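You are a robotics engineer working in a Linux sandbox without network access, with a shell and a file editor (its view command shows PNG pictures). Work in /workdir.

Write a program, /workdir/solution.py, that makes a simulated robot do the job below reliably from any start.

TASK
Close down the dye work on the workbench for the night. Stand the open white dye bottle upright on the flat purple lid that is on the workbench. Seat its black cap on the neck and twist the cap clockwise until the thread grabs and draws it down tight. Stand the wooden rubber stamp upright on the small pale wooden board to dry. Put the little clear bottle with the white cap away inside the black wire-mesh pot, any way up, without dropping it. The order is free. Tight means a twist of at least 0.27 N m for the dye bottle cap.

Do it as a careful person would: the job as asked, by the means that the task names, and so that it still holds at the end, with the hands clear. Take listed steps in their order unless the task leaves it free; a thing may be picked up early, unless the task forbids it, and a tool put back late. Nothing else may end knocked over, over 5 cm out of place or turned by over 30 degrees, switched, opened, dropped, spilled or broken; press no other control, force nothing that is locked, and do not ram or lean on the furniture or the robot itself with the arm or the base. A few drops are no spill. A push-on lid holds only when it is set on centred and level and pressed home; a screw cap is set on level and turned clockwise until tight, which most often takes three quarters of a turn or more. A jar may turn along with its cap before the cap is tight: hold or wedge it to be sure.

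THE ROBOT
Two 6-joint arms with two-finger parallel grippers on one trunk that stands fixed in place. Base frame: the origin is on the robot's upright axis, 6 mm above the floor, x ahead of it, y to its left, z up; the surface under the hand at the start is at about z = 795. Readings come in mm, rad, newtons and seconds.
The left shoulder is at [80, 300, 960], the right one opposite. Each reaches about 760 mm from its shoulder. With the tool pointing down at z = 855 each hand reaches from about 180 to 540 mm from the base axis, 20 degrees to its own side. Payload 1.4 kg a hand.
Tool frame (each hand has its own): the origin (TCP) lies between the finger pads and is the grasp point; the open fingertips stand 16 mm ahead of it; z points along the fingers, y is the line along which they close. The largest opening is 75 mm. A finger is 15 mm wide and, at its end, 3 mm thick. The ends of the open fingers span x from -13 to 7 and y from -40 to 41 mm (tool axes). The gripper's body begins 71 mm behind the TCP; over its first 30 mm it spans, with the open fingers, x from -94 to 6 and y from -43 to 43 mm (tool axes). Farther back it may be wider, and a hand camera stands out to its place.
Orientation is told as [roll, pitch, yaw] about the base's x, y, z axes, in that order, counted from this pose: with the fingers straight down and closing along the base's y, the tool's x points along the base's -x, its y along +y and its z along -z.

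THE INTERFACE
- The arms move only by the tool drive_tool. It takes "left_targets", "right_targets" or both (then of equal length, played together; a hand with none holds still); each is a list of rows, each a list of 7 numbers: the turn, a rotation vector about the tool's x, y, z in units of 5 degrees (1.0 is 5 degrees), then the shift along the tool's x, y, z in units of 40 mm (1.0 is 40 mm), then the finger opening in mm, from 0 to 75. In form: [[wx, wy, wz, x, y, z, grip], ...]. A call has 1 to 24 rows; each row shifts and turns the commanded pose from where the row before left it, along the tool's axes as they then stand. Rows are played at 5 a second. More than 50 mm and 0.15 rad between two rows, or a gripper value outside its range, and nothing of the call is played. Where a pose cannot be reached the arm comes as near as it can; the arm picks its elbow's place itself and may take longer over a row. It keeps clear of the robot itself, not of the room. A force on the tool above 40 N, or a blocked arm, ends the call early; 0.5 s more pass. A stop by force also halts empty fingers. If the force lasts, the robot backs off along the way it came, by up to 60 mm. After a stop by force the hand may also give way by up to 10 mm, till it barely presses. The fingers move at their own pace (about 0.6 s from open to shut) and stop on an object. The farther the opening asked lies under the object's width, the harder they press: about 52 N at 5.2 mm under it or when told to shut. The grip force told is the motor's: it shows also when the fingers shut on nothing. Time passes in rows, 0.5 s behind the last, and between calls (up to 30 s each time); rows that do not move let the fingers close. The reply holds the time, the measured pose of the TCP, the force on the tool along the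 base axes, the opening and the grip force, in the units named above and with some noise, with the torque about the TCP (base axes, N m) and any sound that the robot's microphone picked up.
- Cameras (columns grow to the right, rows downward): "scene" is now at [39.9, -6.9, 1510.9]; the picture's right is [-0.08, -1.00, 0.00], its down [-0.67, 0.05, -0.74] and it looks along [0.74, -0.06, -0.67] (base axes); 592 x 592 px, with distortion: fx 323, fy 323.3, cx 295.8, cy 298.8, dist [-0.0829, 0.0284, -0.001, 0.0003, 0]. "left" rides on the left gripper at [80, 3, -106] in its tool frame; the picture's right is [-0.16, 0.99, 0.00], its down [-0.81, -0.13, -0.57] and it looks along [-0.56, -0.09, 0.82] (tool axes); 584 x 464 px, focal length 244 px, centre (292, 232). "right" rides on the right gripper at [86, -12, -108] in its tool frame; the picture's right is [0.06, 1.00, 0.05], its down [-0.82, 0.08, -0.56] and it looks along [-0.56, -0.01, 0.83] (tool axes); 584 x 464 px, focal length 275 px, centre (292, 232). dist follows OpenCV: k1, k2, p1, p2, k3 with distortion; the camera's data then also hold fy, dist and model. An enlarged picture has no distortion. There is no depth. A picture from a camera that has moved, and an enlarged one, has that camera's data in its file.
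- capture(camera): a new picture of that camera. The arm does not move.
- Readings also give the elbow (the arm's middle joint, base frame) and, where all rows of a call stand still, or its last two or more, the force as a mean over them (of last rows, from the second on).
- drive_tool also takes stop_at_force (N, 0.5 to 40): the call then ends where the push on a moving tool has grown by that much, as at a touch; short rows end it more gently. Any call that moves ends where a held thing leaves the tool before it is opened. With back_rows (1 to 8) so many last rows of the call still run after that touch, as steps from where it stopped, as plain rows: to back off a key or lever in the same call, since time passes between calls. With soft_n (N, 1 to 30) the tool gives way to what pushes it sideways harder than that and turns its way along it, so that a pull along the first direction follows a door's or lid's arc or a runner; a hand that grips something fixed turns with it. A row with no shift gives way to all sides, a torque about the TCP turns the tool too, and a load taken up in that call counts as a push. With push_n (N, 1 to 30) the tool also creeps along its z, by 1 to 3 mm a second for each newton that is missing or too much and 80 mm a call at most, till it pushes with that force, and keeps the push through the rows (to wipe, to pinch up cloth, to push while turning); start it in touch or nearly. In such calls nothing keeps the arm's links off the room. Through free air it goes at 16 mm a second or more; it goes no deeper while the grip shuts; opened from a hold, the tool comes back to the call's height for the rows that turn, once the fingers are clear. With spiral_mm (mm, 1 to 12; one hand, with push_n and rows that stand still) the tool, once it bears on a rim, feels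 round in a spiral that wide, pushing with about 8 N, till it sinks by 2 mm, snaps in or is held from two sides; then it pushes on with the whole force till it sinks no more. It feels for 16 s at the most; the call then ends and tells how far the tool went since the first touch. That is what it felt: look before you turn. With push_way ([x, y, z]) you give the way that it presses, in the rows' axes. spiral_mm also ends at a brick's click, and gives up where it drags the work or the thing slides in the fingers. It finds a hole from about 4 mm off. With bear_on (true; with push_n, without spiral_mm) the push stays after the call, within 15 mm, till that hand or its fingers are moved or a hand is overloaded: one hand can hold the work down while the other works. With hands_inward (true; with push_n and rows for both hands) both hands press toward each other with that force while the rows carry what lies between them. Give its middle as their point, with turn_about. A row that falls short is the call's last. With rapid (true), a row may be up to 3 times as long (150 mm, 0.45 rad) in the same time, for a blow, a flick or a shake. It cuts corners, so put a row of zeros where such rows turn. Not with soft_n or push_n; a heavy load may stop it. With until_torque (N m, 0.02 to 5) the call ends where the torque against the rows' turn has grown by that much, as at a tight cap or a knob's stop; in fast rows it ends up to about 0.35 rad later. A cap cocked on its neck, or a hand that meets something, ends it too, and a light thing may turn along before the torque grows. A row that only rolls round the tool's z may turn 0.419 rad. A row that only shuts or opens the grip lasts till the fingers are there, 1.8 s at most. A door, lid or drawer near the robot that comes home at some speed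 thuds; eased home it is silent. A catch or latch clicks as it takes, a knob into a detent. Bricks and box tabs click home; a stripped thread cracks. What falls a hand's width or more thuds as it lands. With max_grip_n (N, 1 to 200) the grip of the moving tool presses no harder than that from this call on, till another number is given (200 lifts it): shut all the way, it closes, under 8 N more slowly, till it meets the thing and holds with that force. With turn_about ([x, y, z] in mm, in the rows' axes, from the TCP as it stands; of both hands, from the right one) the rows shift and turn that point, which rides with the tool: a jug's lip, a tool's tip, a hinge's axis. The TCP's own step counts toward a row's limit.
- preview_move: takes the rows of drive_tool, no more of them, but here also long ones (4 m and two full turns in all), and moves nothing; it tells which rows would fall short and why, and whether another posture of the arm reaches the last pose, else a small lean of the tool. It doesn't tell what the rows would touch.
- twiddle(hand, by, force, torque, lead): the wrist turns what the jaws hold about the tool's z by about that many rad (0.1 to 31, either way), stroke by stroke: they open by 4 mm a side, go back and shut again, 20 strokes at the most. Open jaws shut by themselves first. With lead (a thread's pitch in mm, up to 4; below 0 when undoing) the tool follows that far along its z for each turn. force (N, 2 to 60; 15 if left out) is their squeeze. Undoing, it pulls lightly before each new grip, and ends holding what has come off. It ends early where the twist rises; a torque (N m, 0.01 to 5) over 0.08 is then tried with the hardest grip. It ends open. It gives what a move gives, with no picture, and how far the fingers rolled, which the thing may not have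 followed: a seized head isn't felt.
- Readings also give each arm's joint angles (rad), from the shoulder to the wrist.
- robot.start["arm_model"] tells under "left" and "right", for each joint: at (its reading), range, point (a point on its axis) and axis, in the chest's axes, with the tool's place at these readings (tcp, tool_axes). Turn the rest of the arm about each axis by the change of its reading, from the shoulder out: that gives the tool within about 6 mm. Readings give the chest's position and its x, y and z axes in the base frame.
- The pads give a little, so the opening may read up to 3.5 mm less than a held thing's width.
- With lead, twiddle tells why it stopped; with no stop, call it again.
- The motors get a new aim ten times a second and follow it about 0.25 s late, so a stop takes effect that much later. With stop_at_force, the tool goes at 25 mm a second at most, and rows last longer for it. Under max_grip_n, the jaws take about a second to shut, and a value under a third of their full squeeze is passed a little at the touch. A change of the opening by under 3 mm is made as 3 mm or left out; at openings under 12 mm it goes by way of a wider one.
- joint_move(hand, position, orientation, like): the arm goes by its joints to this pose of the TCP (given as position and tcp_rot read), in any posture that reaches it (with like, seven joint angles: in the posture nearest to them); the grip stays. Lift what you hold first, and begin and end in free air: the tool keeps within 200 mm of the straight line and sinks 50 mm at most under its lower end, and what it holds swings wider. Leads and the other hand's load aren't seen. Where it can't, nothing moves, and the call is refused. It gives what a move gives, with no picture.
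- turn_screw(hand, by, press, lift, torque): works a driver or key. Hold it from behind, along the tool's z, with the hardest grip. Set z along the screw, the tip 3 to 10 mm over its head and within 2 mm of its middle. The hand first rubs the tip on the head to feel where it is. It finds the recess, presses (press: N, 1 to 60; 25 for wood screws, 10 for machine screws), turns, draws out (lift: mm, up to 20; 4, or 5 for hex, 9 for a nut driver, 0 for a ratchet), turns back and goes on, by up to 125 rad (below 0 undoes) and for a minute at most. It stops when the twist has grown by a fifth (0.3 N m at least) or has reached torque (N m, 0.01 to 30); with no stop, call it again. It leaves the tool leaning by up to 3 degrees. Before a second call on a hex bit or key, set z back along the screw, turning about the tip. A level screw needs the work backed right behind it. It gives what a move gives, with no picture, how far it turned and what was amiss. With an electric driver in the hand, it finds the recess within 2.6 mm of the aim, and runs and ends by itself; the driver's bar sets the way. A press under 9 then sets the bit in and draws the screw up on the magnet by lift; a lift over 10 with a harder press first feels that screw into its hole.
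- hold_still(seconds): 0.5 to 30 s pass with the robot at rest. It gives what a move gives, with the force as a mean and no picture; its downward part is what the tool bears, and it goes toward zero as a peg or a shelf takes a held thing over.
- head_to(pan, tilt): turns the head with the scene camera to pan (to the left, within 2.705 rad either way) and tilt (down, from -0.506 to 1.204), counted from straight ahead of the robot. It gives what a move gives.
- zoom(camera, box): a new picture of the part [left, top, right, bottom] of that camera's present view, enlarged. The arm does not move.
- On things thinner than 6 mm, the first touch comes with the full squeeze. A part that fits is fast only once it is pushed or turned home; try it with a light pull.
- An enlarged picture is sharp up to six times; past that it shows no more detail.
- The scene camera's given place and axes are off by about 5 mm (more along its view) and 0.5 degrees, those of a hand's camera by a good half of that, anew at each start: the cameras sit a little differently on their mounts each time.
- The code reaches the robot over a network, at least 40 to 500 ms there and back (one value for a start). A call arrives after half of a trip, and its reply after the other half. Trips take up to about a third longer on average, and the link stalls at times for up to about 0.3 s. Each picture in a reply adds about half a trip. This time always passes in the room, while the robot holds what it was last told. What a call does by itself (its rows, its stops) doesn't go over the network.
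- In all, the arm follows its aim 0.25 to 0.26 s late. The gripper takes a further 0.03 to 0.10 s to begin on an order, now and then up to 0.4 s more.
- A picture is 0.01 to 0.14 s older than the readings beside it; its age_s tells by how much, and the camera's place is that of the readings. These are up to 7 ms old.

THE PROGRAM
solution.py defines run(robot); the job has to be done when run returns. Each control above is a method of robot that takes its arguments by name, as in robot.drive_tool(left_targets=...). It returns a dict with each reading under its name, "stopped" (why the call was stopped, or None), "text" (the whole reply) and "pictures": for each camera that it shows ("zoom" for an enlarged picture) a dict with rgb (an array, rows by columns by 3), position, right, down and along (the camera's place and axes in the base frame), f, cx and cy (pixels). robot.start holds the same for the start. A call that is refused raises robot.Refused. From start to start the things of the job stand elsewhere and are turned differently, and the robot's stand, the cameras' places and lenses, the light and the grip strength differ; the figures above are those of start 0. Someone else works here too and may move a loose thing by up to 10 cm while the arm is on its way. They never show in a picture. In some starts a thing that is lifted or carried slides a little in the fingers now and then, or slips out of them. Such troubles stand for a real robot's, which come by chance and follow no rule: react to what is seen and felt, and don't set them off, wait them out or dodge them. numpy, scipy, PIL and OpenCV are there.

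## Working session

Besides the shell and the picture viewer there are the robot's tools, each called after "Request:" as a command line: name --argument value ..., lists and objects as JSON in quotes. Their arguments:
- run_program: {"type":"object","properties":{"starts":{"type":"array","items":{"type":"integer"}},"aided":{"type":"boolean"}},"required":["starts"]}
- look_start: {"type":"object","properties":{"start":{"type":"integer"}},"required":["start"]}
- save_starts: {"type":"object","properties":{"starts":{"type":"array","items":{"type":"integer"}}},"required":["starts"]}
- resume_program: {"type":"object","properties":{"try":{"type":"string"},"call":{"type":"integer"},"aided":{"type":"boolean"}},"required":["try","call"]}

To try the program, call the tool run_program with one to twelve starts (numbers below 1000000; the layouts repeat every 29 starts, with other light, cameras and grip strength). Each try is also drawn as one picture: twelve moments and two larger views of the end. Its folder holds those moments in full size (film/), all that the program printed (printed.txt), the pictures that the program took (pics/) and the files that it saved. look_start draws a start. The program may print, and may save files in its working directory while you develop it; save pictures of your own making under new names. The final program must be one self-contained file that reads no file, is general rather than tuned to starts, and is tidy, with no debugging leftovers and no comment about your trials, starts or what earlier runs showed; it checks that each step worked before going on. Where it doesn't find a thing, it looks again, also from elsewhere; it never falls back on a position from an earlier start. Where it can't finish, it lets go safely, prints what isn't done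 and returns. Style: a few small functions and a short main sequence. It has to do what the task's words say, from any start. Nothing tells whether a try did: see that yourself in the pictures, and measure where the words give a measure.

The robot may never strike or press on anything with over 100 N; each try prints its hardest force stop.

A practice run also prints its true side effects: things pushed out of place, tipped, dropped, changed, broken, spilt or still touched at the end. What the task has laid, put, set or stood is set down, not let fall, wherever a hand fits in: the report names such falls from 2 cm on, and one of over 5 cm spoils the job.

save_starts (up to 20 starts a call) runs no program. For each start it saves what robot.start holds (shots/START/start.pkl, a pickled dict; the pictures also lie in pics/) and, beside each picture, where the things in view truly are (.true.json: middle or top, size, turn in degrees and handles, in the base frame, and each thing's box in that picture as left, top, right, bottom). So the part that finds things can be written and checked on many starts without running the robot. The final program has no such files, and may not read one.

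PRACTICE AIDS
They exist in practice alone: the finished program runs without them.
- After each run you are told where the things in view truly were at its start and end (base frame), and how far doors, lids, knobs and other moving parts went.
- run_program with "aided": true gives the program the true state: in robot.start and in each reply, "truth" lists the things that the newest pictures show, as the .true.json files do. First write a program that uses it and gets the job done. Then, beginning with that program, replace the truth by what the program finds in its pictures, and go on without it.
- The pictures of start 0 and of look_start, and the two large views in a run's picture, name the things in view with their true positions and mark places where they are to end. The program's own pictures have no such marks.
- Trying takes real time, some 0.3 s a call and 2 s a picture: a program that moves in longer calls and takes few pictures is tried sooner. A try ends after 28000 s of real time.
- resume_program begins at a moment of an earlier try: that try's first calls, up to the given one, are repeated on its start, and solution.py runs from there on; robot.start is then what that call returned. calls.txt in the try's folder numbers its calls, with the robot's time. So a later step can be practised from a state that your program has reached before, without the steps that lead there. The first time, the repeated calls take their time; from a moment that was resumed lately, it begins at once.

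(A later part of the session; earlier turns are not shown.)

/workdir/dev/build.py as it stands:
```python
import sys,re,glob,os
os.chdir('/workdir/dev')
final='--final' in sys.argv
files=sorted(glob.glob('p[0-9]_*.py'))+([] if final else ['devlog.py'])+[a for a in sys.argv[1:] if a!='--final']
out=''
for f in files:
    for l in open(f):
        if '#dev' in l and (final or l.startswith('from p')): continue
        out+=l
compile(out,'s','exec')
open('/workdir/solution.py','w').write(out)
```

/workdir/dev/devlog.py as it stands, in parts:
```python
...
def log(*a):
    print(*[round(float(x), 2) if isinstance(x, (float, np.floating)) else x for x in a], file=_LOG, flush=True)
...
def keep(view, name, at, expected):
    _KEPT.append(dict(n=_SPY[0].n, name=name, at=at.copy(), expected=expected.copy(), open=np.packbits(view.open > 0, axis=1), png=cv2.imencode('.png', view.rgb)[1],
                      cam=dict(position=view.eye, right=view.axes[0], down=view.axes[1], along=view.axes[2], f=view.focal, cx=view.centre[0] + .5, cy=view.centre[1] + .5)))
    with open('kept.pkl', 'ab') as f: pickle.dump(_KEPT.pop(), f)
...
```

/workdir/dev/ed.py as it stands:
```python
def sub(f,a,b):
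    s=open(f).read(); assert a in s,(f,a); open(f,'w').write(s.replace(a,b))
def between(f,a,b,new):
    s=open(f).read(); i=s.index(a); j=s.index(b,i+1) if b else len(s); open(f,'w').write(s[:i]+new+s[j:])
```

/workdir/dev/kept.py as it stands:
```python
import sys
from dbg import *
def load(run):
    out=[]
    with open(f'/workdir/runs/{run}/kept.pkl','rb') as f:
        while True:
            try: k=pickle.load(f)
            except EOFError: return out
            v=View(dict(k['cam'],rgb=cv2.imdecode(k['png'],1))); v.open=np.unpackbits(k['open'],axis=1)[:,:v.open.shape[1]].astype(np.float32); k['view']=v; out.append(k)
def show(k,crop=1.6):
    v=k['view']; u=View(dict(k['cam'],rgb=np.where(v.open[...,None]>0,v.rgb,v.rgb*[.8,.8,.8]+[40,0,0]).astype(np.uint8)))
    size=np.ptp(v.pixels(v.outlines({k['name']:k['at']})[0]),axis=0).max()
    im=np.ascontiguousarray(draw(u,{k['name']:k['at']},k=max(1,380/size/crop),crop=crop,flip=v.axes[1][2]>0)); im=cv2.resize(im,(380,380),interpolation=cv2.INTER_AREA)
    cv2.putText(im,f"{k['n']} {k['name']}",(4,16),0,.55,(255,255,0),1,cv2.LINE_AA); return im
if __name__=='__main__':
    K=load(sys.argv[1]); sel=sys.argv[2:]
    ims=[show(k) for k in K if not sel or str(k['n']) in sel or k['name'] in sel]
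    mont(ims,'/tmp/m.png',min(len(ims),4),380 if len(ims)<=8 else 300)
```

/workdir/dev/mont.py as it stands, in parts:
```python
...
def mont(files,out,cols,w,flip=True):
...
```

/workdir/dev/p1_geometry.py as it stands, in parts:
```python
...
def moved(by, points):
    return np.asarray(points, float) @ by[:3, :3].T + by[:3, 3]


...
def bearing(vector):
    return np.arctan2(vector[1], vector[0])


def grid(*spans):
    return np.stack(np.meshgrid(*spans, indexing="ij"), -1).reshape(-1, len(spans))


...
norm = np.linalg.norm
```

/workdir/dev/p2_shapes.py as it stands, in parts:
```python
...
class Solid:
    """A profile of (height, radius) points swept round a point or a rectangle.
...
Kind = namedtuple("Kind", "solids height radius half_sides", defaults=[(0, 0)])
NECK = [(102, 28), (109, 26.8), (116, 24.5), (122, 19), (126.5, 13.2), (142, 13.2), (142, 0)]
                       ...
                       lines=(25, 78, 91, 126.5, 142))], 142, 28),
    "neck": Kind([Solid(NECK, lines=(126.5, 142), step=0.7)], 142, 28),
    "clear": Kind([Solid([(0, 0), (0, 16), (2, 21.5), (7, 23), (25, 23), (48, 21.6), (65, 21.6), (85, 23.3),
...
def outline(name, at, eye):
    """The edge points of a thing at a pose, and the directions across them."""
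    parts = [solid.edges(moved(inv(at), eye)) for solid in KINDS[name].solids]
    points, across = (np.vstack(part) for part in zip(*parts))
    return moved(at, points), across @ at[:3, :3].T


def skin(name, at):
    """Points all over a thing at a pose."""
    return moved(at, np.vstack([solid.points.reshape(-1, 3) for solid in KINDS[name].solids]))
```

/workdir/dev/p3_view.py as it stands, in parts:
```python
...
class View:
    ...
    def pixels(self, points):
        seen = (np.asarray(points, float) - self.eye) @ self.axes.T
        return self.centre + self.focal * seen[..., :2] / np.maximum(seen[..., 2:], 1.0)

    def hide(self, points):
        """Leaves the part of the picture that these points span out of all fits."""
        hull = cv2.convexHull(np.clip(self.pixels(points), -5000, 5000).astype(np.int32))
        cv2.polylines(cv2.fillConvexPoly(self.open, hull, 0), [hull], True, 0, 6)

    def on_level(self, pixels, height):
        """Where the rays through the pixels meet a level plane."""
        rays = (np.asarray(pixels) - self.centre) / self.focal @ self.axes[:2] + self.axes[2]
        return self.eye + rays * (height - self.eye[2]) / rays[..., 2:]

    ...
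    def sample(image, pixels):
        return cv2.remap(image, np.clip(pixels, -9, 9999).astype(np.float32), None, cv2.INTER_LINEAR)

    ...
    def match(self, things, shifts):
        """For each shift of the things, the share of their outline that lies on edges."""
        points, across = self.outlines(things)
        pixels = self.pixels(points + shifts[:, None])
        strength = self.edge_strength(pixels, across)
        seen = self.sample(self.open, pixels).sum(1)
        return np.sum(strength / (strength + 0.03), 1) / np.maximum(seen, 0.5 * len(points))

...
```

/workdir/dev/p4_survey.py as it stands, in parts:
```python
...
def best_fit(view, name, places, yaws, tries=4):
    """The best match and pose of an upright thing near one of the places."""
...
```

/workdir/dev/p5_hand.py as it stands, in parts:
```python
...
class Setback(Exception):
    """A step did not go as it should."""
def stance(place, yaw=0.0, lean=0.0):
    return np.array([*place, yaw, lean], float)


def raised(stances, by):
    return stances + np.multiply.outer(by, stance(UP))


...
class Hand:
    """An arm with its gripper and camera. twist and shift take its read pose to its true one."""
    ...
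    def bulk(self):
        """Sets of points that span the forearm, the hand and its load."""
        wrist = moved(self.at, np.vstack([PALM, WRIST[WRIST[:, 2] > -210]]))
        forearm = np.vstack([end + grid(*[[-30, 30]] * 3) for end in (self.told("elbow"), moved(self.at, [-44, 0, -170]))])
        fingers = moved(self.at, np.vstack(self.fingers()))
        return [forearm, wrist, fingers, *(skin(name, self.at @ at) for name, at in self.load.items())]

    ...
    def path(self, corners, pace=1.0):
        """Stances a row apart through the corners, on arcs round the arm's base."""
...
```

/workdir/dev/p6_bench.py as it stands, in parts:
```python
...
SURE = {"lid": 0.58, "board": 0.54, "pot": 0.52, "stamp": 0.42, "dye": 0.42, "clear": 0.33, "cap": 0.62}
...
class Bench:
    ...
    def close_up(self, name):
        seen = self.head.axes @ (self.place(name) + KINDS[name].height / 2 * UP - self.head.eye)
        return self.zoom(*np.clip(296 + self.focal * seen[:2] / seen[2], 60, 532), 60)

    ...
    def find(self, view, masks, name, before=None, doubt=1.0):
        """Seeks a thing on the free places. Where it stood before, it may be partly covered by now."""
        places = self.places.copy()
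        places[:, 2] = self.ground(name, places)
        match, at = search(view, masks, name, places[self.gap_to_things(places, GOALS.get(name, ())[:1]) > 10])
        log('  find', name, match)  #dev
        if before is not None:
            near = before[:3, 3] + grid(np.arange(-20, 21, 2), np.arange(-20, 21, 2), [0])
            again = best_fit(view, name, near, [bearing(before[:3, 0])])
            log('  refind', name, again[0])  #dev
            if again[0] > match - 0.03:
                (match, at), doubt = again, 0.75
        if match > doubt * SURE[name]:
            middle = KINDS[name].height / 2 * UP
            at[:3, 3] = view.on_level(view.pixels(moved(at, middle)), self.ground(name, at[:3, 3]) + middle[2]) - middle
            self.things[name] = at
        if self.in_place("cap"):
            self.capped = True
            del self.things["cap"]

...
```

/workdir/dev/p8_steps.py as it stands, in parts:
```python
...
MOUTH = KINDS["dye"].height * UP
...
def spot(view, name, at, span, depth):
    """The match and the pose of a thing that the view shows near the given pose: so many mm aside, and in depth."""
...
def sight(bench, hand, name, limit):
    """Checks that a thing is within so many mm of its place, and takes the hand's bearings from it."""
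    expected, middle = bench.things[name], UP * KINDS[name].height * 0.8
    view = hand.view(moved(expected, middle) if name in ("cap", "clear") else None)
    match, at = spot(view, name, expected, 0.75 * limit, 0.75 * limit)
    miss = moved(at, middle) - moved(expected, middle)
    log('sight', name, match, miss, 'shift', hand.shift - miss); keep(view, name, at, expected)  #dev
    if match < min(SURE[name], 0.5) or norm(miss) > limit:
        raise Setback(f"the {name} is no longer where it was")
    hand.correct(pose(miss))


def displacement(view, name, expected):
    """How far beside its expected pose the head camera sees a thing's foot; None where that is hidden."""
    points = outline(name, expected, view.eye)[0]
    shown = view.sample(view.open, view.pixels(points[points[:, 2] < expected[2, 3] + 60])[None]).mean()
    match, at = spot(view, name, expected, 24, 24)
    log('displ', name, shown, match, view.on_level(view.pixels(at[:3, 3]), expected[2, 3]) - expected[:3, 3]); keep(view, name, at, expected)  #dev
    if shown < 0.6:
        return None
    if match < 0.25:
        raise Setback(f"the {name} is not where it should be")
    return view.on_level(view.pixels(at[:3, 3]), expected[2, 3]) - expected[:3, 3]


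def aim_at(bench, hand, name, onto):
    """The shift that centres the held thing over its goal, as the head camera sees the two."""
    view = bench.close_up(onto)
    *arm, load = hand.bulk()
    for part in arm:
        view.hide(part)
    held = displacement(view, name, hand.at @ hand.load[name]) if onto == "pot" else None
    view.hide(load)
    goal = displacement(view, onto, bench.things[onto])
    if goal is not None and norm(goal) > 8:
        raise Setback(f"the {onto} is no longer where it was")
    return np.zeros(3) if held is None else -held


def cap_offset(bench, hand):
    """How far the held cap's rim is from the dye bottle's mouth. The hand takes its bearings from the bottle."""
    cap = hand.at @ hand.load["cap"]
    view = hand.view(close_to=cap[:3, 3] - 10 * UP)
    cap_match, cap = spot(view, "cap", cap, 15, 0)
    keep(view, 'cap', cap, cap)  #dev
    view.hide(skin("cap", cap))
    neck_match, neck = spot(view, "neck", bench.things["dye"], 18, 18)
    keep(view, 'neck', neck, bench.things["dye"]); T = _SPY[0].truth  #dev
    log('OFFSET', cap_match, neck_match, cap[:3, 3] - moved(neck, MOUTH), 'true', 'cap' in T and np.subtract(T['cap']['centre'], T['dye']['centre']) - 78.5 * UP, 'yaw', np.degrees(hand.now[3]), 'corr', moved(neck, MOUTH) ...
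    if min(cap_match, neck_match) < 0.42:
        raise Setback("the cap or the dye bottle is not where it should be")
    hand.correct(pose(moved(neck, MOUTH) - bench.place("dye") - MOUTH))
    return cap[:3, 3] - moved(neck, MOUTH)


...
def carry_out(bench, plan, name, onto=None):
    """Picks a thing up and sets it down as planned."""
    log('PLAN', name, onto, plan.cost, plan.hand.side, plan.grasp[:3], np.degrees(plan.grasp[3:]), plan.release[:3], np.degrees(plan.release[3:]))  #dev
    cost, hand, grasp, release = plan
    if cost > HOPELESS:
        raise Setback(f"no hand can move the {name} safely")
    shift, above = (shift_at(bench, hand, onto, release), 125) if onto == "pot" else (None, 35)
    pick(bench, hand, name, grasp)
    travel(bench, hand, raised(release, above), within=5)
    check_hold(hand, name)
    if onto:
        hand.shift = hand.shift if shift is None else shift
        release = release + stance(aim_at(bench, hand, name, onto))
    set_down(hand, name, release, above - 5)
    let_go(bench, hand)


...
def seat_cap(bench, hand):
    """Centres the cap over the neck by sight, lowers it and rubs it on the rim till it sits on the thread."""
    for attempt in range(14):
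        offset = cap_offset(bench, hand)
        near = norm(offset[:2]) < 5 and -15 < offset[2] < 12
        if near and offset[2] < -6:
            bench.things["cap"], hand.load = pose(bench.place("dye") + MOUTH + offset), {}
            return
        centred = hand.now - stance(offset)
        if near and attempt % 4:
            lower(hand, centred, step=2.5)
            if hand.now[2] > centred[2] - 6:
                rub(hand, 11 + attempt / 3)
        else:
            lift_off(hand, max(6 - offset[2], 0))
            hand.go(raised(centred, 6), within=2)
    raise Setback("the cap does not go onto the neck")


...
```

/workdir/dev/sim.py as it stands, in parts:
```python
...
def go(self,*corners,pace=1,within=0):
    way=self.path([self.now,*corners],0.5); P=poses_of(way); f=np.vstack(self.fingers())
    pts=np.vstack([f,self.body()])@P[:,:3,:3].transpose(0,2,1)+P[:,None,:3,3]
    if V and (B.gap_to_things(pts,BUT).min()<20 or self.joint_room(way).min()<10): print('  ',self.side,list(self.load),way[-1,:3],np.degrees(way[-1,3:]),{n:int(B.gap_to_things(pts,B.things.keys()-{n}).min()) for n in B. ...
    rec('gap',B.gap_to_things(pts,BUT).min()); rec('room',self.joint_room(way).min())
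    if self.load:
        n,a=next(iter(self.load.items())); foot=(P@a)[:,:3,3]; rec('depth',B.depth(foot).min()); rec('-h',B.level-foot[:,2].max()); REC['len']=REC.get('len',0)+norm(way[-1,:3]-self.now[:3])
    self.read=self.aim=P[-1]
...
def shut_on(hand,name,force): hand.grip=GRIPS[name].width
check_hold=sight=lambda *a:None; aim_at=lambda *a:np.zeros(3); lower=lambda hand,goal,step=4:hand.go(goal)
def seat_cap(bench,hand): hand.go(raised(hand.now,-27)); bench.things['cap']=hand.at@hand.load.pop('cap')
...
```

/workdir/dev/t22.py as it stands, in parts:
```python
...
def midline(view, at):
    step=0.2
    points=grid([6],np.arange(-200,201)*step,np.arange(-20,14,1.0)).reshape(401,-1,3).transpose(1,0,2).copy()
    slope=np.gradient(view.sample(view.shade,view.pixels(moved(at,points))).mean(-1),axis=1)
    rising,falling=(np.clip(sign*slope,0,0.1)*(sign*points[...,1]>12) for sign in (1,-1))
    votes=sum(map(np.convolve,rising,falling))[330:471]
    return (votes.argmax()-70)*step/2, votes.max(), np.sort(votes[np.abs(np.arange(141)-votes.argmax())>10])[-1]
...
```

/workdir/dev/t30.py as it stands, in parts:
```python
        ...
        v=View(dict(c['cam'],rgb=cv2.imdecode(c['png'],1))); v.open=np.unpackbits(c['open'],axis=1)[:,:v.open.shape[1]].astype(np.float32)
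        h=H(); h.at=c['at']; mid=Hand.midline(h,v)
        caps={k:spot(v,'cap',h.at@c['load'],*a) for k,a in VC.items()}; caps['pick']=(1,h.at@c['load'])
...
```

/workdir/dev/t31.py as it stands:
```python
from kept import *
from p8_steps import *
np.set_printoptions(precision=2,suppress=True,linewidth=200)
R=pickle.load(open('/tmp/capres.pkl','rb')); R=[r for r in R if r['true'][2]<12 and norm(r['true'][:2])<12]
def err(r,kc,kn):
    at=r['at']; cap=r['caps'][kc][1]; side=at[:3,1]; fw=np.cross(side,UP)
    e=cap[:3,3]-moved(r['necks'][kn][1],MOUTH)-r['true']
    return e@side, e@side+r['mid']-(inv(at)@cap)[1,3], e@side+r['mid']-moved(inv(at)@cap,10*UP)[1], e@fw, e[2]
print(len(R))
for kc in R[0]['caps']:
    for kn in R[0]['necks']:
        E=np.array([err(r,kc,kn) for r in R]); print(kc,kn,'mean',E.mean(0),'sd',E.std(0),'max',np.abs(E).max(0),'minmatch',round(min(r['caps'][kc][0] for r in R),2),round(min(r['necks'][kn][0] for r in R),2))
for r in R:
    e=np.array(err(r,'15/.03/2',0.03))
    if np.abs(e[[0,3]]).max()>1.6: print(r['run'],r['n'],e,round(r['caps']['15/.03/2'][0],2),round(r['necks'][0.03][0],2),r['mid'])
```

View /tmp/m.png

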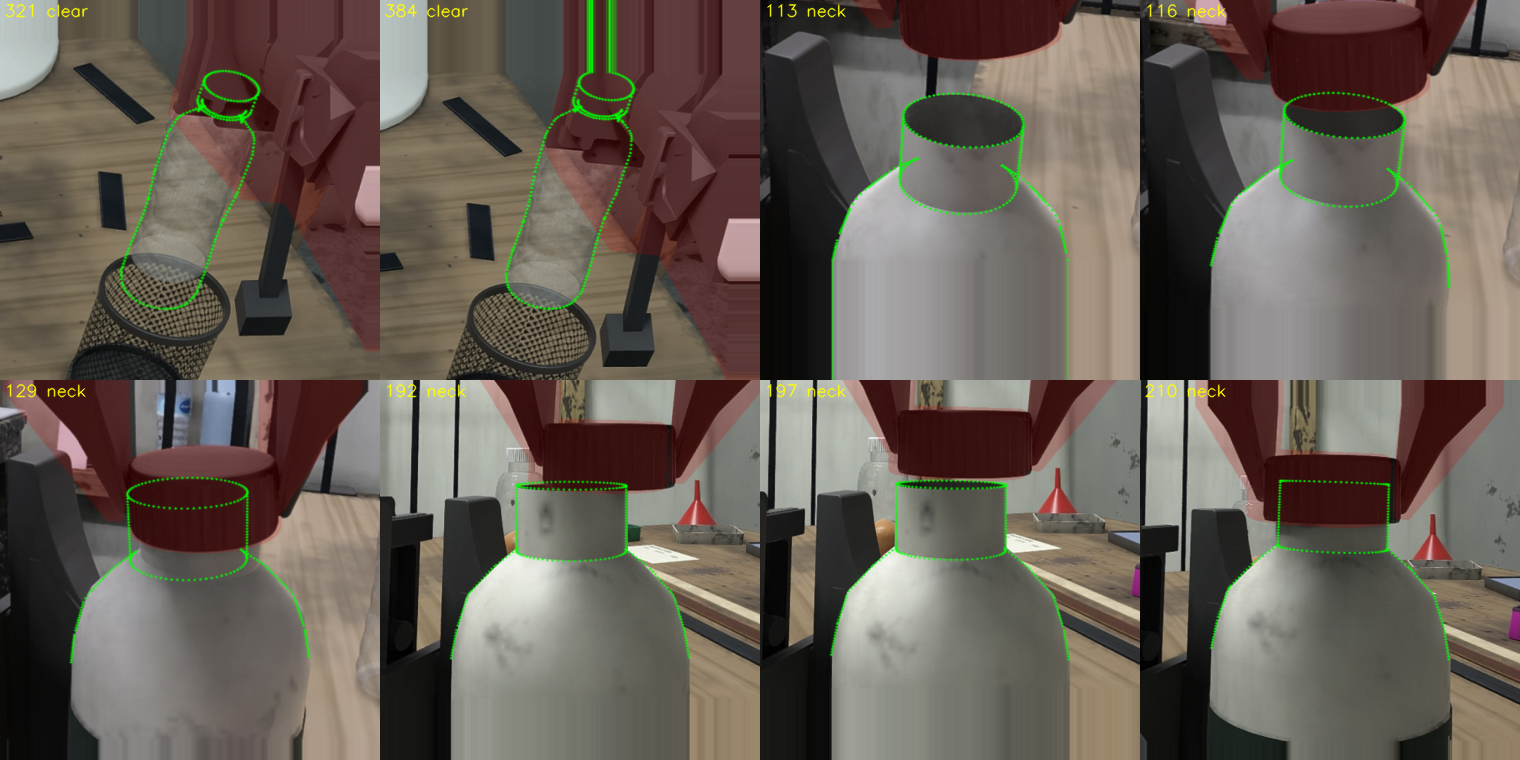

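```bash
cd /workdir/dev; ./lg 033_start170 "." 120 | awk '/PLAN stamp board/{c++} c==2' | grep -v "find" | sed 's/ T \[[^]]*\]//' | awk '/miss/{printf "%s\n",$0; next} /^ #.* r n/{printf "%s",$0; if(/max_grip/) printf "\n"; next} {print}' | head -48
cat > t28.py <<'E'
from kept import *
A=[k for k in load('033_start170') if k['name'] in('stamp','board')][2:]
mont([show(k,2.2) for k in A[:8]],'/tmp/m.png',4,380)
E
python3 t28.py
```

```text
PLAN stamp board 4.12 right [624.3 54.7 865.3] [56.2 56. ] [640.3 45.2 865.3] [54.7 56. ]
travel right 3.52 [583. -7. 916.]
 #77 t134.0 r n15 [579.9 4.2 935.8] [-5.2 -60.7 61.8] F [-10.2 -3. -0.4] g 61.7 0.1  miss [1.9 2.8 -1.1] [-0.4 -0.5 -0.1] lead [1.2 -0.3 -5.3]
 #78 capture right
sight stamp 0.71 [2.1 -3.6 -0. ] shift [-1.2 -10.6 -19.1]
 #79 t136.0 r n5 [608.8 30.7 912.5] [-5.6 -61.3 62.7] F [-6.1 -4. 0. ] g 61.7 0.1  miss [-4.1 3.7 -3. ] [-0. 0.2 0.3] lead [-3.3 3.2 -7.6]
 #80 t137.2 r n3 [604.3 36.6 909. ] [-4.8 -61.1 62.3] F [-0.2 -0.5 0.9] g 61.7 0.1  miss [0.4 -2.2 0.5] [0.4 -0.1 0.2] lead [-3. 1. -7.1]
 #81 capture right
sight stamp 0.73 [-2.6 4.9 1.2] shift [1.4 -15.5 -20.3]
 #82 t139.6 r n8 [621.7 67.8 883.3] [-4.6 -61.2 61.2] F [-7.7 -4.8 0. ] g 61.7 0.0  miss [1.2 2.4 2.2] [-0.2 0. -0.4] lead [-1.9 3.8 -5.1]
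 #83 t140.8 r n3 [622.1 71.3 886.7] [-4.9 -61.3 61.6] F [-6.9 -4. 0.5] g 61.7 0.1  miss [0.8 -1.1 -1.2] [-0.2 0.2 -0.2] lead [-1.1 2.7 -6.3]
 #84 t143.8 r n4 [622.2 71.4 886.8] [-5. -61.3 61.7] F [-3.2 -2.5 1.7] g 29.7 21.3 {'max_grip_n': 25
 #85 t145.2 r n4 [624. 69.1 896.3] [-3.8 -60.3 60.7] F [-6.5 -3.7 0.3] g 29.7 21.5  miss [-1.1 1.1 4.2] [0.1 -0.9 -0.6] lead [-2.3 3.7 -2.2]
 #86 t146.6 r n4 [619.6 70.4 895. ] [-3.3 -59.4 60.6] F [2.1 -0.1 -1.4] g 29.7 21.7  miss [3.3 -0.2 20.5] [0.5 -1.8 -0.5] lead [1. 3.5 18.3]
 #87 t148.0 r n4 [621.4 70. 914.3] [-4.9 -61. 61.8] F [-4.7 -2.3 -2.5] g 29.7 21.2  miss [1.5 0.2 1.2] [-0.1 -0.1 -0.1] lead [2. 3.3 19.7]
travel right 2.85 [640. 45. 900.]
 #88 t149.5 r n4 [637.5 66.3 942.4] [-7.7 -63. 63.7] F [-8.5 -3.1 -1.2] g 29.7 21.7  miss [1.4 -5.6 -21.9] [0.1 2. 1.3] lead [3.4 -2.4 -2.2]
 #89 t150.7 r n3 [640.2 58.8 919.4] [-4.5 -61.1 59.9] F [-16. -6.7 -2.5] g 29.7 21.2  miss [-1.3 1.9 1.1] [-0.1 -0. -0.3] lead [1.9 -0.6 -1.1]
 #90 zoom scene
displ board 0.89 0.74 [-1.9 0.2 -0. ]
 #91 t152.2 r n3 [639.8 60.6 919.9] [-4.7 -61.3 60.2] F [3.8 0.8 1.9] g 29.7 21.6  miss [-0.9 0.1 -4.4] [0. 0.1 -0.2] lead [1. -0.5 -5.5]
 #92 t153.4 r n3 [638.2 61.1 910.9] [-4.9 -61. 60.5] F [2.9 1. 1.4] g 29.7 22.0  miss [0.7 -0.4 4.6] [0.1 -0.2 -0. ] lead [1.7 -0.9 -0.9]
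 #93 t154.6 r n3 [638.5 59.9 911.9] [-4.7 -60.9 60.4] F [-3.8 -2.8 -0.7] g 29.7 21.1  miss [0.4 0.8 3.6] [0.1 -0.3 -0. ] lead [2.1 -0.1 2.8]
 #94 t155.8 r n3 [639.9 60.7 912.9] [-5.2 -61.3 60.8] F [-0.8 -0.7 0. ] g 29.7 21.8  miss [-1. -0. -5.] [0. 0.2 0.1] lead [1. -0.2 -2.2]
 #95 t157.0 r n3 [637.6 61.2 904.5] [-4.7 -60.9 60.4] F [2.8 1.6 0.9] g 29.7 21.4  miss [1.3 -0.5 4.4] [0.1 -0.3 -0. ] lead [2.3 -0.7 2.2]
 #96 t158.2 r n3 [638.3 60.5 904.4] [-4.8 -61. 60.5] F [-3.4 -1.9 0.4] g 29.7 21.6  miss [0.6 0.2 -3.9] [0.1 -0.1 -0. ] lead [2.9 -0.5 -1.7]
 #97 t159.4 r n3 [640.7 61.8 901.3] [-6.1 -61.5 61.3] F [-0.9 0.7 0.9] g 29.7 21.5  miss [-1.8 -1.1 -0.9] [-0.5 0.4 0.3] lead [1. -1.6 -2.6]
 #98 t160.6 r n3 [641.1 61.2 900.6] [-5.5 -61.7 60.9] F [0.8 0.4 1.5] g 29.7 21.9  miss [-2.2 -0.5 -3.3] [-0.2 0.6 0.1] lead [-1.2 -2.2 -5.9]
 #99 t161.8 r n3 [636.5 60.1 888.1] [-4. -60.6 59.7] F [2.7 1.8 0.1] g 29.7 21.1  miss [2.4 0.6 8.5] [0.2 -0.6 -0.4] lead [1.1 -1.6 2.6]
 #100 t163.1 r n3 [637.7 59.6 888.5] [-4.6 -60.9 60.2] F [-4.2 -2.4 0.3] g 29.7 21.4  miss [1.2 1.1 -4.4] [0. -0.3 -0.1] lead [2.3 -0.6 -1.8]
 #101 t164.2 r n3 [639.6 60.9 887.6] [-5.4 -61.4 60.9] F [-4.2 -2.2 1.8] g 29.7 21.6  miss [-0.7 -0.2 -3.1] [-0.1 0.3 0.1] lead [1.5 -0.8 -4.9]
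 #102 t165.4 r n3 [641.3 62.8 888.2] [-6.5 -62.2 61.9] F [2.9 1.8 2.6] g 29.7 21.8  miss [-2.4 -2.1 -4.6] [-0.3 1.1 0.5] lead [-0.9 -2.9 -9.5]
 #103 t166.7 r n3 [641.2 62.4 888.2] [-6. -62.3 61.6] F [5.1 2.6 3.2] g 29.7 21.8  miss [-2.3 -1.7 -4. ] [-0.1 1.2 0.4] lead [-3.4 -4.7 -13.4]
lowered 2.67
 #104 t167.7 r n2 [640.5 61.7 888.5] [-5.5 -62. 61.2] F [-7.7 -2.6 -0.6] g 29.7 21.5  #105 t169.2 r n4 [642.7 62.7 892.5] [-6.2 -62.4 61.8] F [2.6 1. 0.9] g 61.7 0.0 {'max_grip_n': 200}
 #106 t171.7 r n9 [597.3 1.7 928.5] [-3.7 -61.3 59.3] F [6.4 3.4 0.1] g 61.7 0.0  miss [1.8 -1. 12.6] [0.1 -1.2 -0.7] lead [0.3 -1.2 8.3]
travel right 3.49 [234. -93. 965.]
 #107 t175.4 r n15 [230.1 -79.5 998. ] [-16.8 -78.4 67.5] F [3.7 1.8 1.6] g 61.7 0.0  miss [2.1 1.9 -12.7] [0.2 1.7 0.7] lead [0.8 -1. -4.9]
 #108 t176.2 r n0 [234.3 -91.8 970.5] [-0.7 -72.9 50.8] F [-2.3 0.6 2.7] g 61.7 0.0 {'hand': 'righ #109 zoom scene
 #110 zoom scene
 #111 zoom scene
survey False lid[571.3 -129.7 0. ] board[640.2 45.3 0. ] pot[575. -501.2 0. ] stamp[625.8 57.9 9. ] dye[558. -362.4 0. ]
CHECKPOINT cap1 111
spots 24.54 [514.1 -247.7 794.3] 176356855632.03 93.48
PLAN dye None 0.02 right [558. -362.4 879.3] [-7.2 56. ] [514.1 -247.7 879.3] [6.6 56. ]
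travel right 3.92 [484. -353. 930.]
 #112 t186.1 r n16 [479.8 -337.3 945.5] [-4.7 -60.9 -1.3] F [-2. -0.1 -0.4] g 74.9 0.1  miss [2.7 -0.4 4.4] [0.3 -0.3 0.1] lead [0.2 -0.7 -0.7]
 #113 capture right
```

View /tmp/m.png

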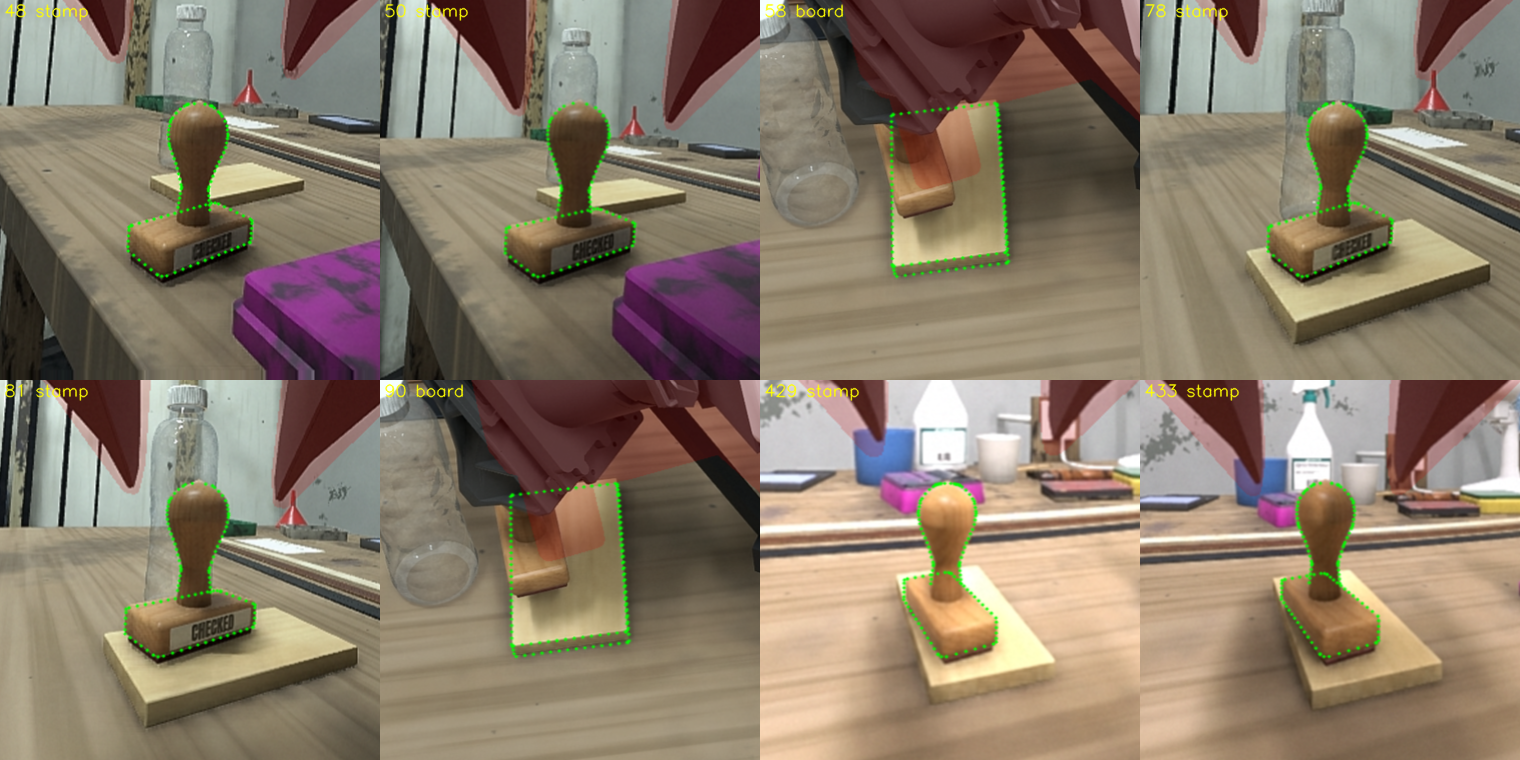

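```bash
cd /workdir/dev; cat > t34.py <<'E'
import glob,re,sys,numpy as np
E={'stamp':[],'dye':[],'clear':[]}
for d in sorted(sum((glob.glob(f'/workdir/runs/{p}_start*') for p in sys.argv[1:]),[])):
    pend=None
    for l in open(d+'/log.txt'):
        m=re.match(r'PLAN (\w+) (board|lid|pot)',l)
        if m: pend=m.groups()
        if l.startswith('SETBACK'): pend=None
        if l.startswith('survey') and pend:
            T={n:np.array(v.split(),float) for n,v in re.findall(r'(\w+)\[(.*?)\]',l)}
            if pend[0] in T and pend[1] in T: E[pend[0]].append(round(float(np.linalg.norm((T[pend[0]]-T[pend[1]])[:2]))))
            pend=None
for k,v in E.items(): print(k,sorted(v))
E
python3 t34.py '02[3468]' 033
cat > t28.py <<'E'
from kept import *
ims=[]
for d in sorted(glob.glob('/workdir/runs/033_*')+glob.glob('/workdir/runs/028_*')):
    ims+=[show(k,1.7) for k in load(os.path.basename(d)) if k['name']=='lid'][:1]
mont(ims[:15],'/tmp/m.png',5,260)
E
python3 t28.py
```

```text
stamp [1, 1, 1, 1, 2, 2, 2, 2, 3, 3, 3, 3, 3, 3, 3, 3, 3, 4, 4, 4, 4, 4, 5, 5, 5, 5, 5, 6, 6, 6, 6, 6, 7, 7, 8, 8, 9, 9, 11, 12, 13, 14, 14, 17, 19, 19]
dye [1, 1, 1, 1, 1, 1, 2, 2, 2, 2, 2, 2, 3, 3, 3, 3, 3, 3, 4, 4, 4, 4, 4, 5, 5, 5, 5, 5, 5, 5, 6, 6, 6, 7, 7, 9, 9, 10, 14, 17]
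clear [1, 1, 1, 2, 2, 2, 2, 2, 3, 3, 3, 3, 3, 3, 4, 4, 4, 4, 4, 4, 4, 4, 4, 5, 5, 5, 6, 6, 6, 6, 6, 7, 7, 9, 10, 10, 11, 12, 13, 13]
```

View /tmp/m.png

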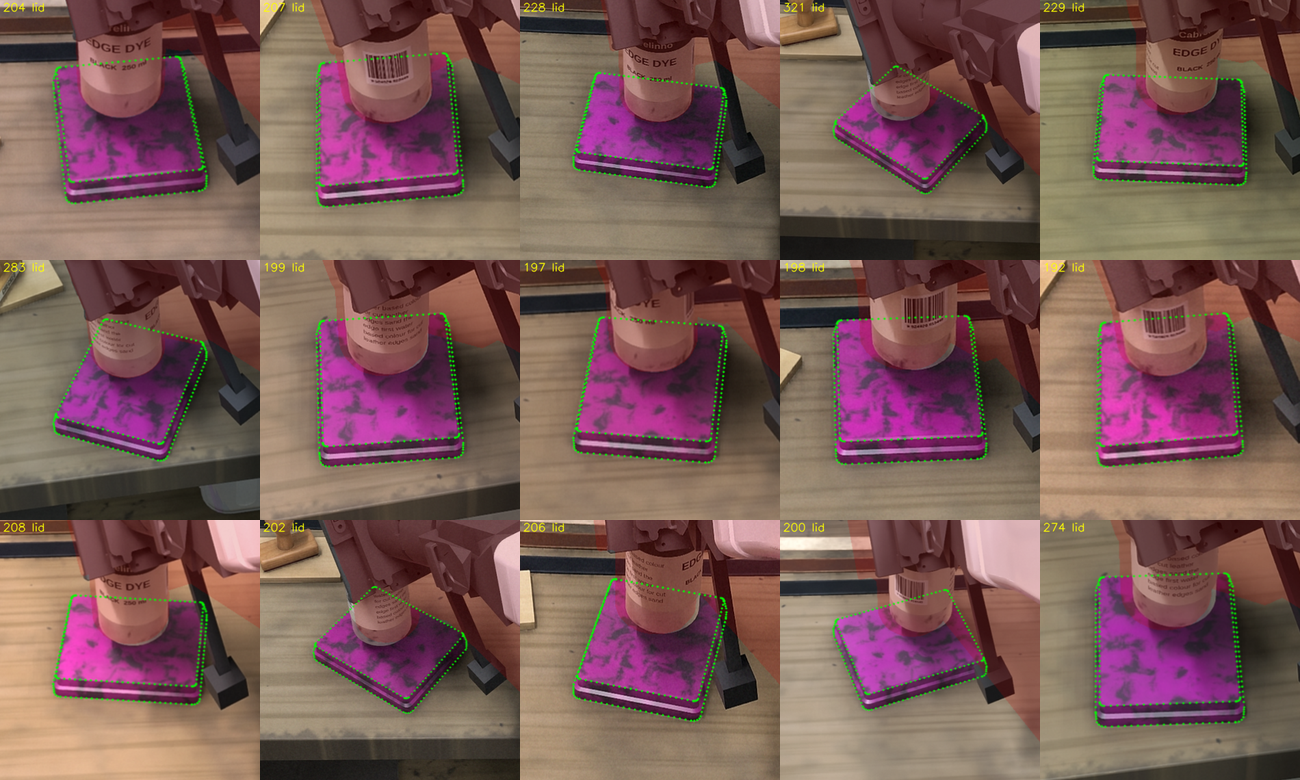

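```bash
cd /workdir/dev; cat > t35.py <<'E'
import glob,re,sys,numpy as np
n=0
for d in sorted(sum((glob.glob(f'/workdir/runs/{p}_start*') for p in sys.argv[1:]),[])):
    last={}; moved=set(); n+=1
    for l in open(d+'/log.txt'):
        m=re.match(r'PLAN (\w+)',l)
        if m: moved|={m[1]}|({'dye'} if m[1]=='cap' else set())
        if l.startswith('survey'):
            T={n:np.array(v.split(),float) for n,v in re.findall(r'(\w+)\[(.*?)\]',l)}
            for k in T.keys()&last.keys()-moved:
                e=np.linalg.norm((T[k]-last[k])[:2])
                if e>3.5: print(d[14:],k,last[k],T[k],'during',moved)
            last=T; moved=set()
print(n)
E
python3 t35.py '02[013468]' 033; ./lg 028_start141 "." 130 | awk '/PLAN dye None/{c++} /PLAN cap/{c++} c==1' | grep -v "find\|miss" | sed 's/ T \[[^]]*\]//' | head -16
```

```text
021_start27 cap [ 568.  -130.9  131. ] [686.8 -88.  151. ] during {'dye'}
021_start3 cap [535.5 -71.9 131. ] [ 541.1 -219.9  131. ] during {'dye'}
021_start3 cap [ 541.1 -219.9  131. ] [536.1 -99.7 131. ] during {'dye'}
021_start3 cap [536.1 -99.7 131. ] [ 543.9 -241.3  131. ] during {'dye'}
021_start3 cap [ 543.9 -241.3  131. ] [538.5 -96.4 131. ] during {'dye'}
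021_start3 cap [538.5 -96.4 131. ] [ 543.5 -240.   131. ] during {'dye'}
021_start3 cap [ 543.5 -240.   131. ] [537.8 -97.4 131. ] during {'dye'}
021_start4 cap [ 664.9 -107.5    0. ] [671.1 -87.1   0. ] during {'clear'}
021_start4 cap [671.1 -87.1   0. ] [ 664.9 -107.5    0. ] during {'clear'}
021_start4 cap [ 664.9 -107.5    0. ] [664.7 -93.4   0. ] during {'dye'}
021_start4 cap [548.7 -76.7 131. ] [676.4  53.8 151. ] during {'dye'}
021_start7 cap [ 580.9 -194.7  131. ] [605.3 105.9 151. ] during {'dye'}
021_start7 board [707.5 198.1   0. ] [706.4 211.5   0. ] during {'dye'}
021_start8 cap [ 598.5 -242.6  131. ] [635.9  19.  151. ] during {'dye'}
023_start38 cap [ 669.9 -145.6    0. ] [ 665.7 -138.5    0. ] during {'dye'}
023_start38 pot [ 538.1 -255.7    0. ] [ 541.1 -259.6    0. ] during {'clear'}
023_start38 pot [ 541.1 -259.6    0. ] [ 740.1 -330.1    0. ] during {'clear'}
023_start40 board [632.9 -26.1   0. ] [620.9 -25.4   0. ] during {'clear'}
023_start40 board [620.9 -25.4   0. ] [633. -26.   0.] during {'stamp'}
023_start54 cap [ 614.5 -263.1    0. ] [ 612.4 -280.2    0. ] during {'dye'}
023_start54 lid [ 559.5 -122.7    0. ] [ 545.1 -120.5    0. ] during {'dye'}
024_start103 pot [ 552.1 -317.1    0. ] [ 563.8 -414.4    0. ] during {'cap', 'dye'}
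024_start104 pot [ 611.2 -305.6    0. ] [ 565.2 -370.     0. ] during {'cap', 'dye'}
024_start106 pot [  97.4 -695.4    0. ] [  97.2 -700.9    0. ] during {'clear'}
026_start111 lid [577.1 -77.5   0. ] [578.3 -71.3   0. ] during {'cap', 'dye'}
026_start125 cap [ 664.7 -148.8    0. ] [ 654.7 -133.2    0. ] during {'dye'}
028_start141 cap [ 614.  -260.3    0. ] [ 614.  -273.5    0. ] during {'dye'}
52
PLAN dye None 0.04 right [548.4 -353.3 881.6] [-6.2 56. ] [504.8 -220.7 881.6] [10.1 56. ]
travel right 3.89 [219. -94. 954.] [358. -333. 954.] [474. -345. 932.]
 #54 t112.3 r n18 [486.5 -343. 942.5] [-4.6 -60.6 -1. ] F [-4. 1.3 -0.8] g 75.0 0.2 
 #55 capture right
sight dye 0.68 [-7.2 -9.9 10.5] shift [-8.2 9.4 -23.2]
 #56 t115.1 r n5 [518.5 -358.1 930.6] [-3.5 -60.4 -2.7] F [-4.4 0.6 0.6] g 75.0 0.2 
 #57 capture right
sight dye 0.7 [0.8 -0.7 -0.5] shift [-9. 10.1 -22.7]
 #58 t117.8 r n6 [557.2 -362.9 904.6] [-3.4 -60.8 -2.1] F [-4.3 2.4 0.3] g 75.0 0.1 
 #59 t120.4 r n4 [558.8 -363.5 905. ] [-3.5 -61. -2. ] F [-3.6 0. 0.5] g 53.5 31.0 {'max_grip_n': 35} 
 #60 t122.0 r n4 [555.9 -362.7 905.9] [-3.4 -59.5 -2. ] F [0. 0.9 -3.3] g 53.5 30.8 
 #61 t123.8 r n5 [549.3 -362.1 920.2] [-3.6 -57.9 -1.8] F [0.1 0. -4.5] g 53.5 31.2 
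 #62 t125.5 r n4 [554.2 -363.9 930.5] [-4.3 -59.9 -1.6] F [-4.2 0.5 -4.5] g 53.5 30.5 
travel right 11.34 [505. -221. 917.]
 #63 t127.9 r n7 [541.7 -289.6 944.4] [-4.2 -61.5 6.9] F [4.2 -0.8 -2.2] g 53.5 31.0 
 #64 t129.9 r n6 [512.3 -231. 939.2] [-4. -61.2 14.6] F [4.4 -0.2 -3.5] g 53.5 30.8 
```

```bash
cd /workdir/dev; python3 - <<'E'
from ed import *
f='p8_steps.py'
between(f,'def displacement(','def cap_offset(','''def displacement(view, name, expected):
    """How far beside its expected pose the head camera sees a thing's foot; None where that is hidden."""
    points = outline(name, expected, view.eye)[0]
    shown = view.sample(view.open, view.pixels(points[points[:, 2] < expected[2, 3] + 40])[None]).mean()
    match, at = spot(view, name, expected, 21, 12)
    log('displ', name, shown, match, view.on_level(view.pixels(at[:3, 3]), expected[2, 3]) - expected[:3, 3]); keep(view, name, at, expected)  #dev
    if shown < 0.65:
        return None
    if match < min(0.9 * SURE[name], 0.45):
        raise Setback(f"the {name} is not where it should be")
    return view.on_level(view.pixels(at[:3, 3]), expected[2, 3]) - expected[:3, 3]


def aim_at(bench, hand, name, onto):
    """Takes the hand's bearings from how its load hangs over the goal. Returns whether that could be seen."""
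    if onto == "board":
        with suppress(Setback):
            sight(bench, hand, onto, 30)
            return True
    view, held = bench.close_up(onto), None
    *arm, load = hand.bulk()
    for part in arm:
        view.hide(part)
    with suppress(Setback):
        held = displacement(view, name, hand.at @ hand.load[name])
    view.hide(load)
    goal = displacement(view, onto, bench.things[onto])
    hand.shift = hand.shift + (0 if held is None else held) - (0 if goal is None else goal)
    return held is not None


def line_up(bench, hand, name, onto, hover):
    """Centres the held thing over its goal, and looks again after each large correction."""
    for _ in range(3):
        shift = hand.shift
        if not aim_at(bench, hand, name, onto) or norm((hand.shift - shift)[:2]) < 5:
            return
        hand.go(hover, pace=0.5, within=4)


''')
sub(f,'''        release = release + stance(aim_at(bench, hand, name, onto))
''','''        line_up(bench, hand, name, onto, raised(release, above))
''')
sub(f,'''else None)
    match, at = spot(''','''else None)
    for held, at in hand.load.items():
        view.hide(skin(held, hand.at @ at))
    match, at = spot(''')
sub(f,'''        near = norm(offset[:2]) < 5 and -15 < offset[2] < 12
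        if near and offset[2] < -6:
''','''        if norm(offset[:2]) < 8 and -15 < offset[2] < -6:
''')
sub(f,'if near and attempt % 4:','if norm(offset[:2]) < 5 and abs(offset[2]) < 12 and attempt % 4:')
sub(f,'< 0.42:','< 0.36:')
sub('p6_bench.py','''        if before is not None:
            near = before[:3, 3] + grid(np.arange(-20, 21, 2), np.arange(-20, 21, 2), [0])
            again = best_fit(view, name, near, [bearing(before[:3, 0])])
            log('  refind', name, again[0])  #dev
            if again[0] > match - 0.03:
''','''        for span, credit in () if before is None else ((20, 0.03), (0, 0.08)):
            steps = np.arange(-span, span + 1, 2)
            again = best_fit(view, name, before[:3, 3] + grid(steps, steps, [0]), [bearing(before[:3, 0])])
            log('  refind', name, again[0], again[1][:3, 3])  #dev
            if again[0] > match - credit:
''')
sub('p2_shapes.py','"neck": Kind([Solid(NECK, lines=(126.5, 142), step=0.7)], 142, 28)','"neck": Kind([Solid([(88, 28.1), (91, 28.1), *NECK], lines=(91, 126.5, 142), step=0.7)], 142, 28)')
sub('sim.py',"aim_at=lambda *a:np.zeros(3)","aim_at=lambda *a:False")
sub('t30.py',"mid=Hand.midline(h,v)","mid=0")
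E
python3 t30.py; python3 t31.py | head -2
cat > t28.py <<'E'
from kept import *
from p8_steps import *
for d in sorted(glob.glob('/workdir/runs/033_*')):
    out=[]
    for k in load(os.path.basename(d)):
        if k['name']=='neck':
            m,at=spot(k['view'],'neck',k['expected'],18,18); out.append(f"{m:.2f} {np.round(moved(at,MOUTH)-moved(k['at'],MOUTH),1)}")
    print(d[-3:],*out)
E
python3 t28.py; for r in 028_start141 026_start125 026_start111; do ./lg $r "find (cap|lid)|survey" | cut -c1-40 | head -16 | tr '\n' ';'; echo; done
```

```text
65
15/.02/2 0.03 mean [ 0.03 -0.09 -0.19  0.19 -0.13] sd [0.96 1.13 1.1  0.98 0.45] max [3.08 3.31 3.55 3.28 0.98] minmatch 0.67 0.6
146 0.64 [-0. -0.  0.] 0.66 [ 0.1  0.4 -0.1] 0.72 [0.  0.3 0.1]
148 0.73 [ 0.2  0.5 -0.2] 0.73 [ 0.1  0.3 -0.1] 0.69 [ 0.4  1.3 -0.3]
158 0.64 [ 0.  0. -0.] 0.65 [ 0.1  0.2 -0. ] 0.67 [0.1 0.2 0. ]
159 0.65 [ 0.   0.1 -0. ] 0.71 [ 0.2  0.3 -0. ] 0.65 [0.2 0.3 0. ]
160 0.75 [ 0.2  0.4 -0.1] 0.74 [ 0.3  0.6 -0.1] 0.69 [ 0.4  0.7 -0. ]
164 0.63 [ 0.3  0.5 -0.3] 0.65 [ 0.1  0.3 -0. ] 0.69 [ 0.2  0.6 -0. ]
167 0.63 [-0. -0.  0.] 0.62 [ 0.3  0.3 -0.1] 0.61 [ 3.  -2.   0.2]
170 0.65 [-0.  -0.1  0. ] 0.70 [ 0.1  0.2 -0. ] 0.68 [ 0.   0.2 -0. ] 0.71 [ 0.1  0.1 -0. ] 0.67 [ 0.   0.5 -0. ]
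 find lid 0.8; find cap 0.9;survey False lid[559.5 -119.8 0. ] board; find lid 0.8; refind lid 0.8; find cap 0.9; refind cap 0.9;survey False lid[559.5 -119.8 0. ] board; find lid 0.8; refind lid 0.8; find cap 0.39; refind cap 0.61;survey False lid[559.5 -119.8 0. ] board; find lid 0.8; refind lid 0.8;survey True lid[559.5 -119.8 0. ] board[;
 find lid 0.8; find cap 0.9;survey False lid[650.5 29.6 0. ] board[6; find lid 0.8; refind lid 0.8; find cap 0.89; refind cap 0.89;survey False lid[650.5 29.5 0. ] board[6; find lid 0.8; refind lid 0.8; find cap 0.31; refind cap 0.64;survey False lid[650.5 29.5 0. ] board[6; find lid 0.8; refind lid 0.8;survey True lid[650.5 29.5 0. ] board[67;
 find lid 0.79; find cap 0.88;survey False lid[577.1 -77.8 0. ] board[; find lid 0.79; refind lid 0.79; find cap 0.88; refind cap 0.88;survey False lid[577. -77.8 0. ] board[7; find lid 0.67; refind lid 0.67; find cap 0.35; refind cap 0.45;survey False lid[577.1 -77.5 0. ] board[; find lid 0.66; refind lid 0.66; find cap 0.35;Traceback (most recent call last):
  File "/workdir/dev/t30.py", line 18, in <module>
    caps={k:spot(v,'cap',h.at@c['load'],*a) for k,a in VC.items()}; caps['pick']=(1,h.at@c['load'])
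            ~~~~^^^^^^^^^^^^^^^^^^^^^^^^^^^
TypeError: spot() takes 5 positional arguments but 6 were given
```

```bash
cd /workdir/dev; python3 build.py job.py; sed -i 's/"OFFSET|SETBACK|TORQUE|displ|lowered"/"OFFSET|SETBACK|TORQUE|displ|lowered|sight board"/; s/s\/displ \/\/;/s\/displ \/\/; s\/ shift .*\/\/;/' rep; cat rep
```

```text
#!/bin/sh
for r in ../runs/$1_*; do r=$(basename $r); echo "== $r"; ./lg $r "OFFSET|SETBACK|TORQUE|displ|lowered|sight board" 200 | sed -E 's/OFFSET //; s/ true .*//; s/TORQUE \[\S+ \S+ (\S+)\] \[\S+ \S+ (\S+)\] \[\S+ \S+ (\S+)\]/T(\1 \2 \3)/; s/displ //; s/ shift .*//; s/lowered/low/' | tr '\n' ';'; echo; done
```

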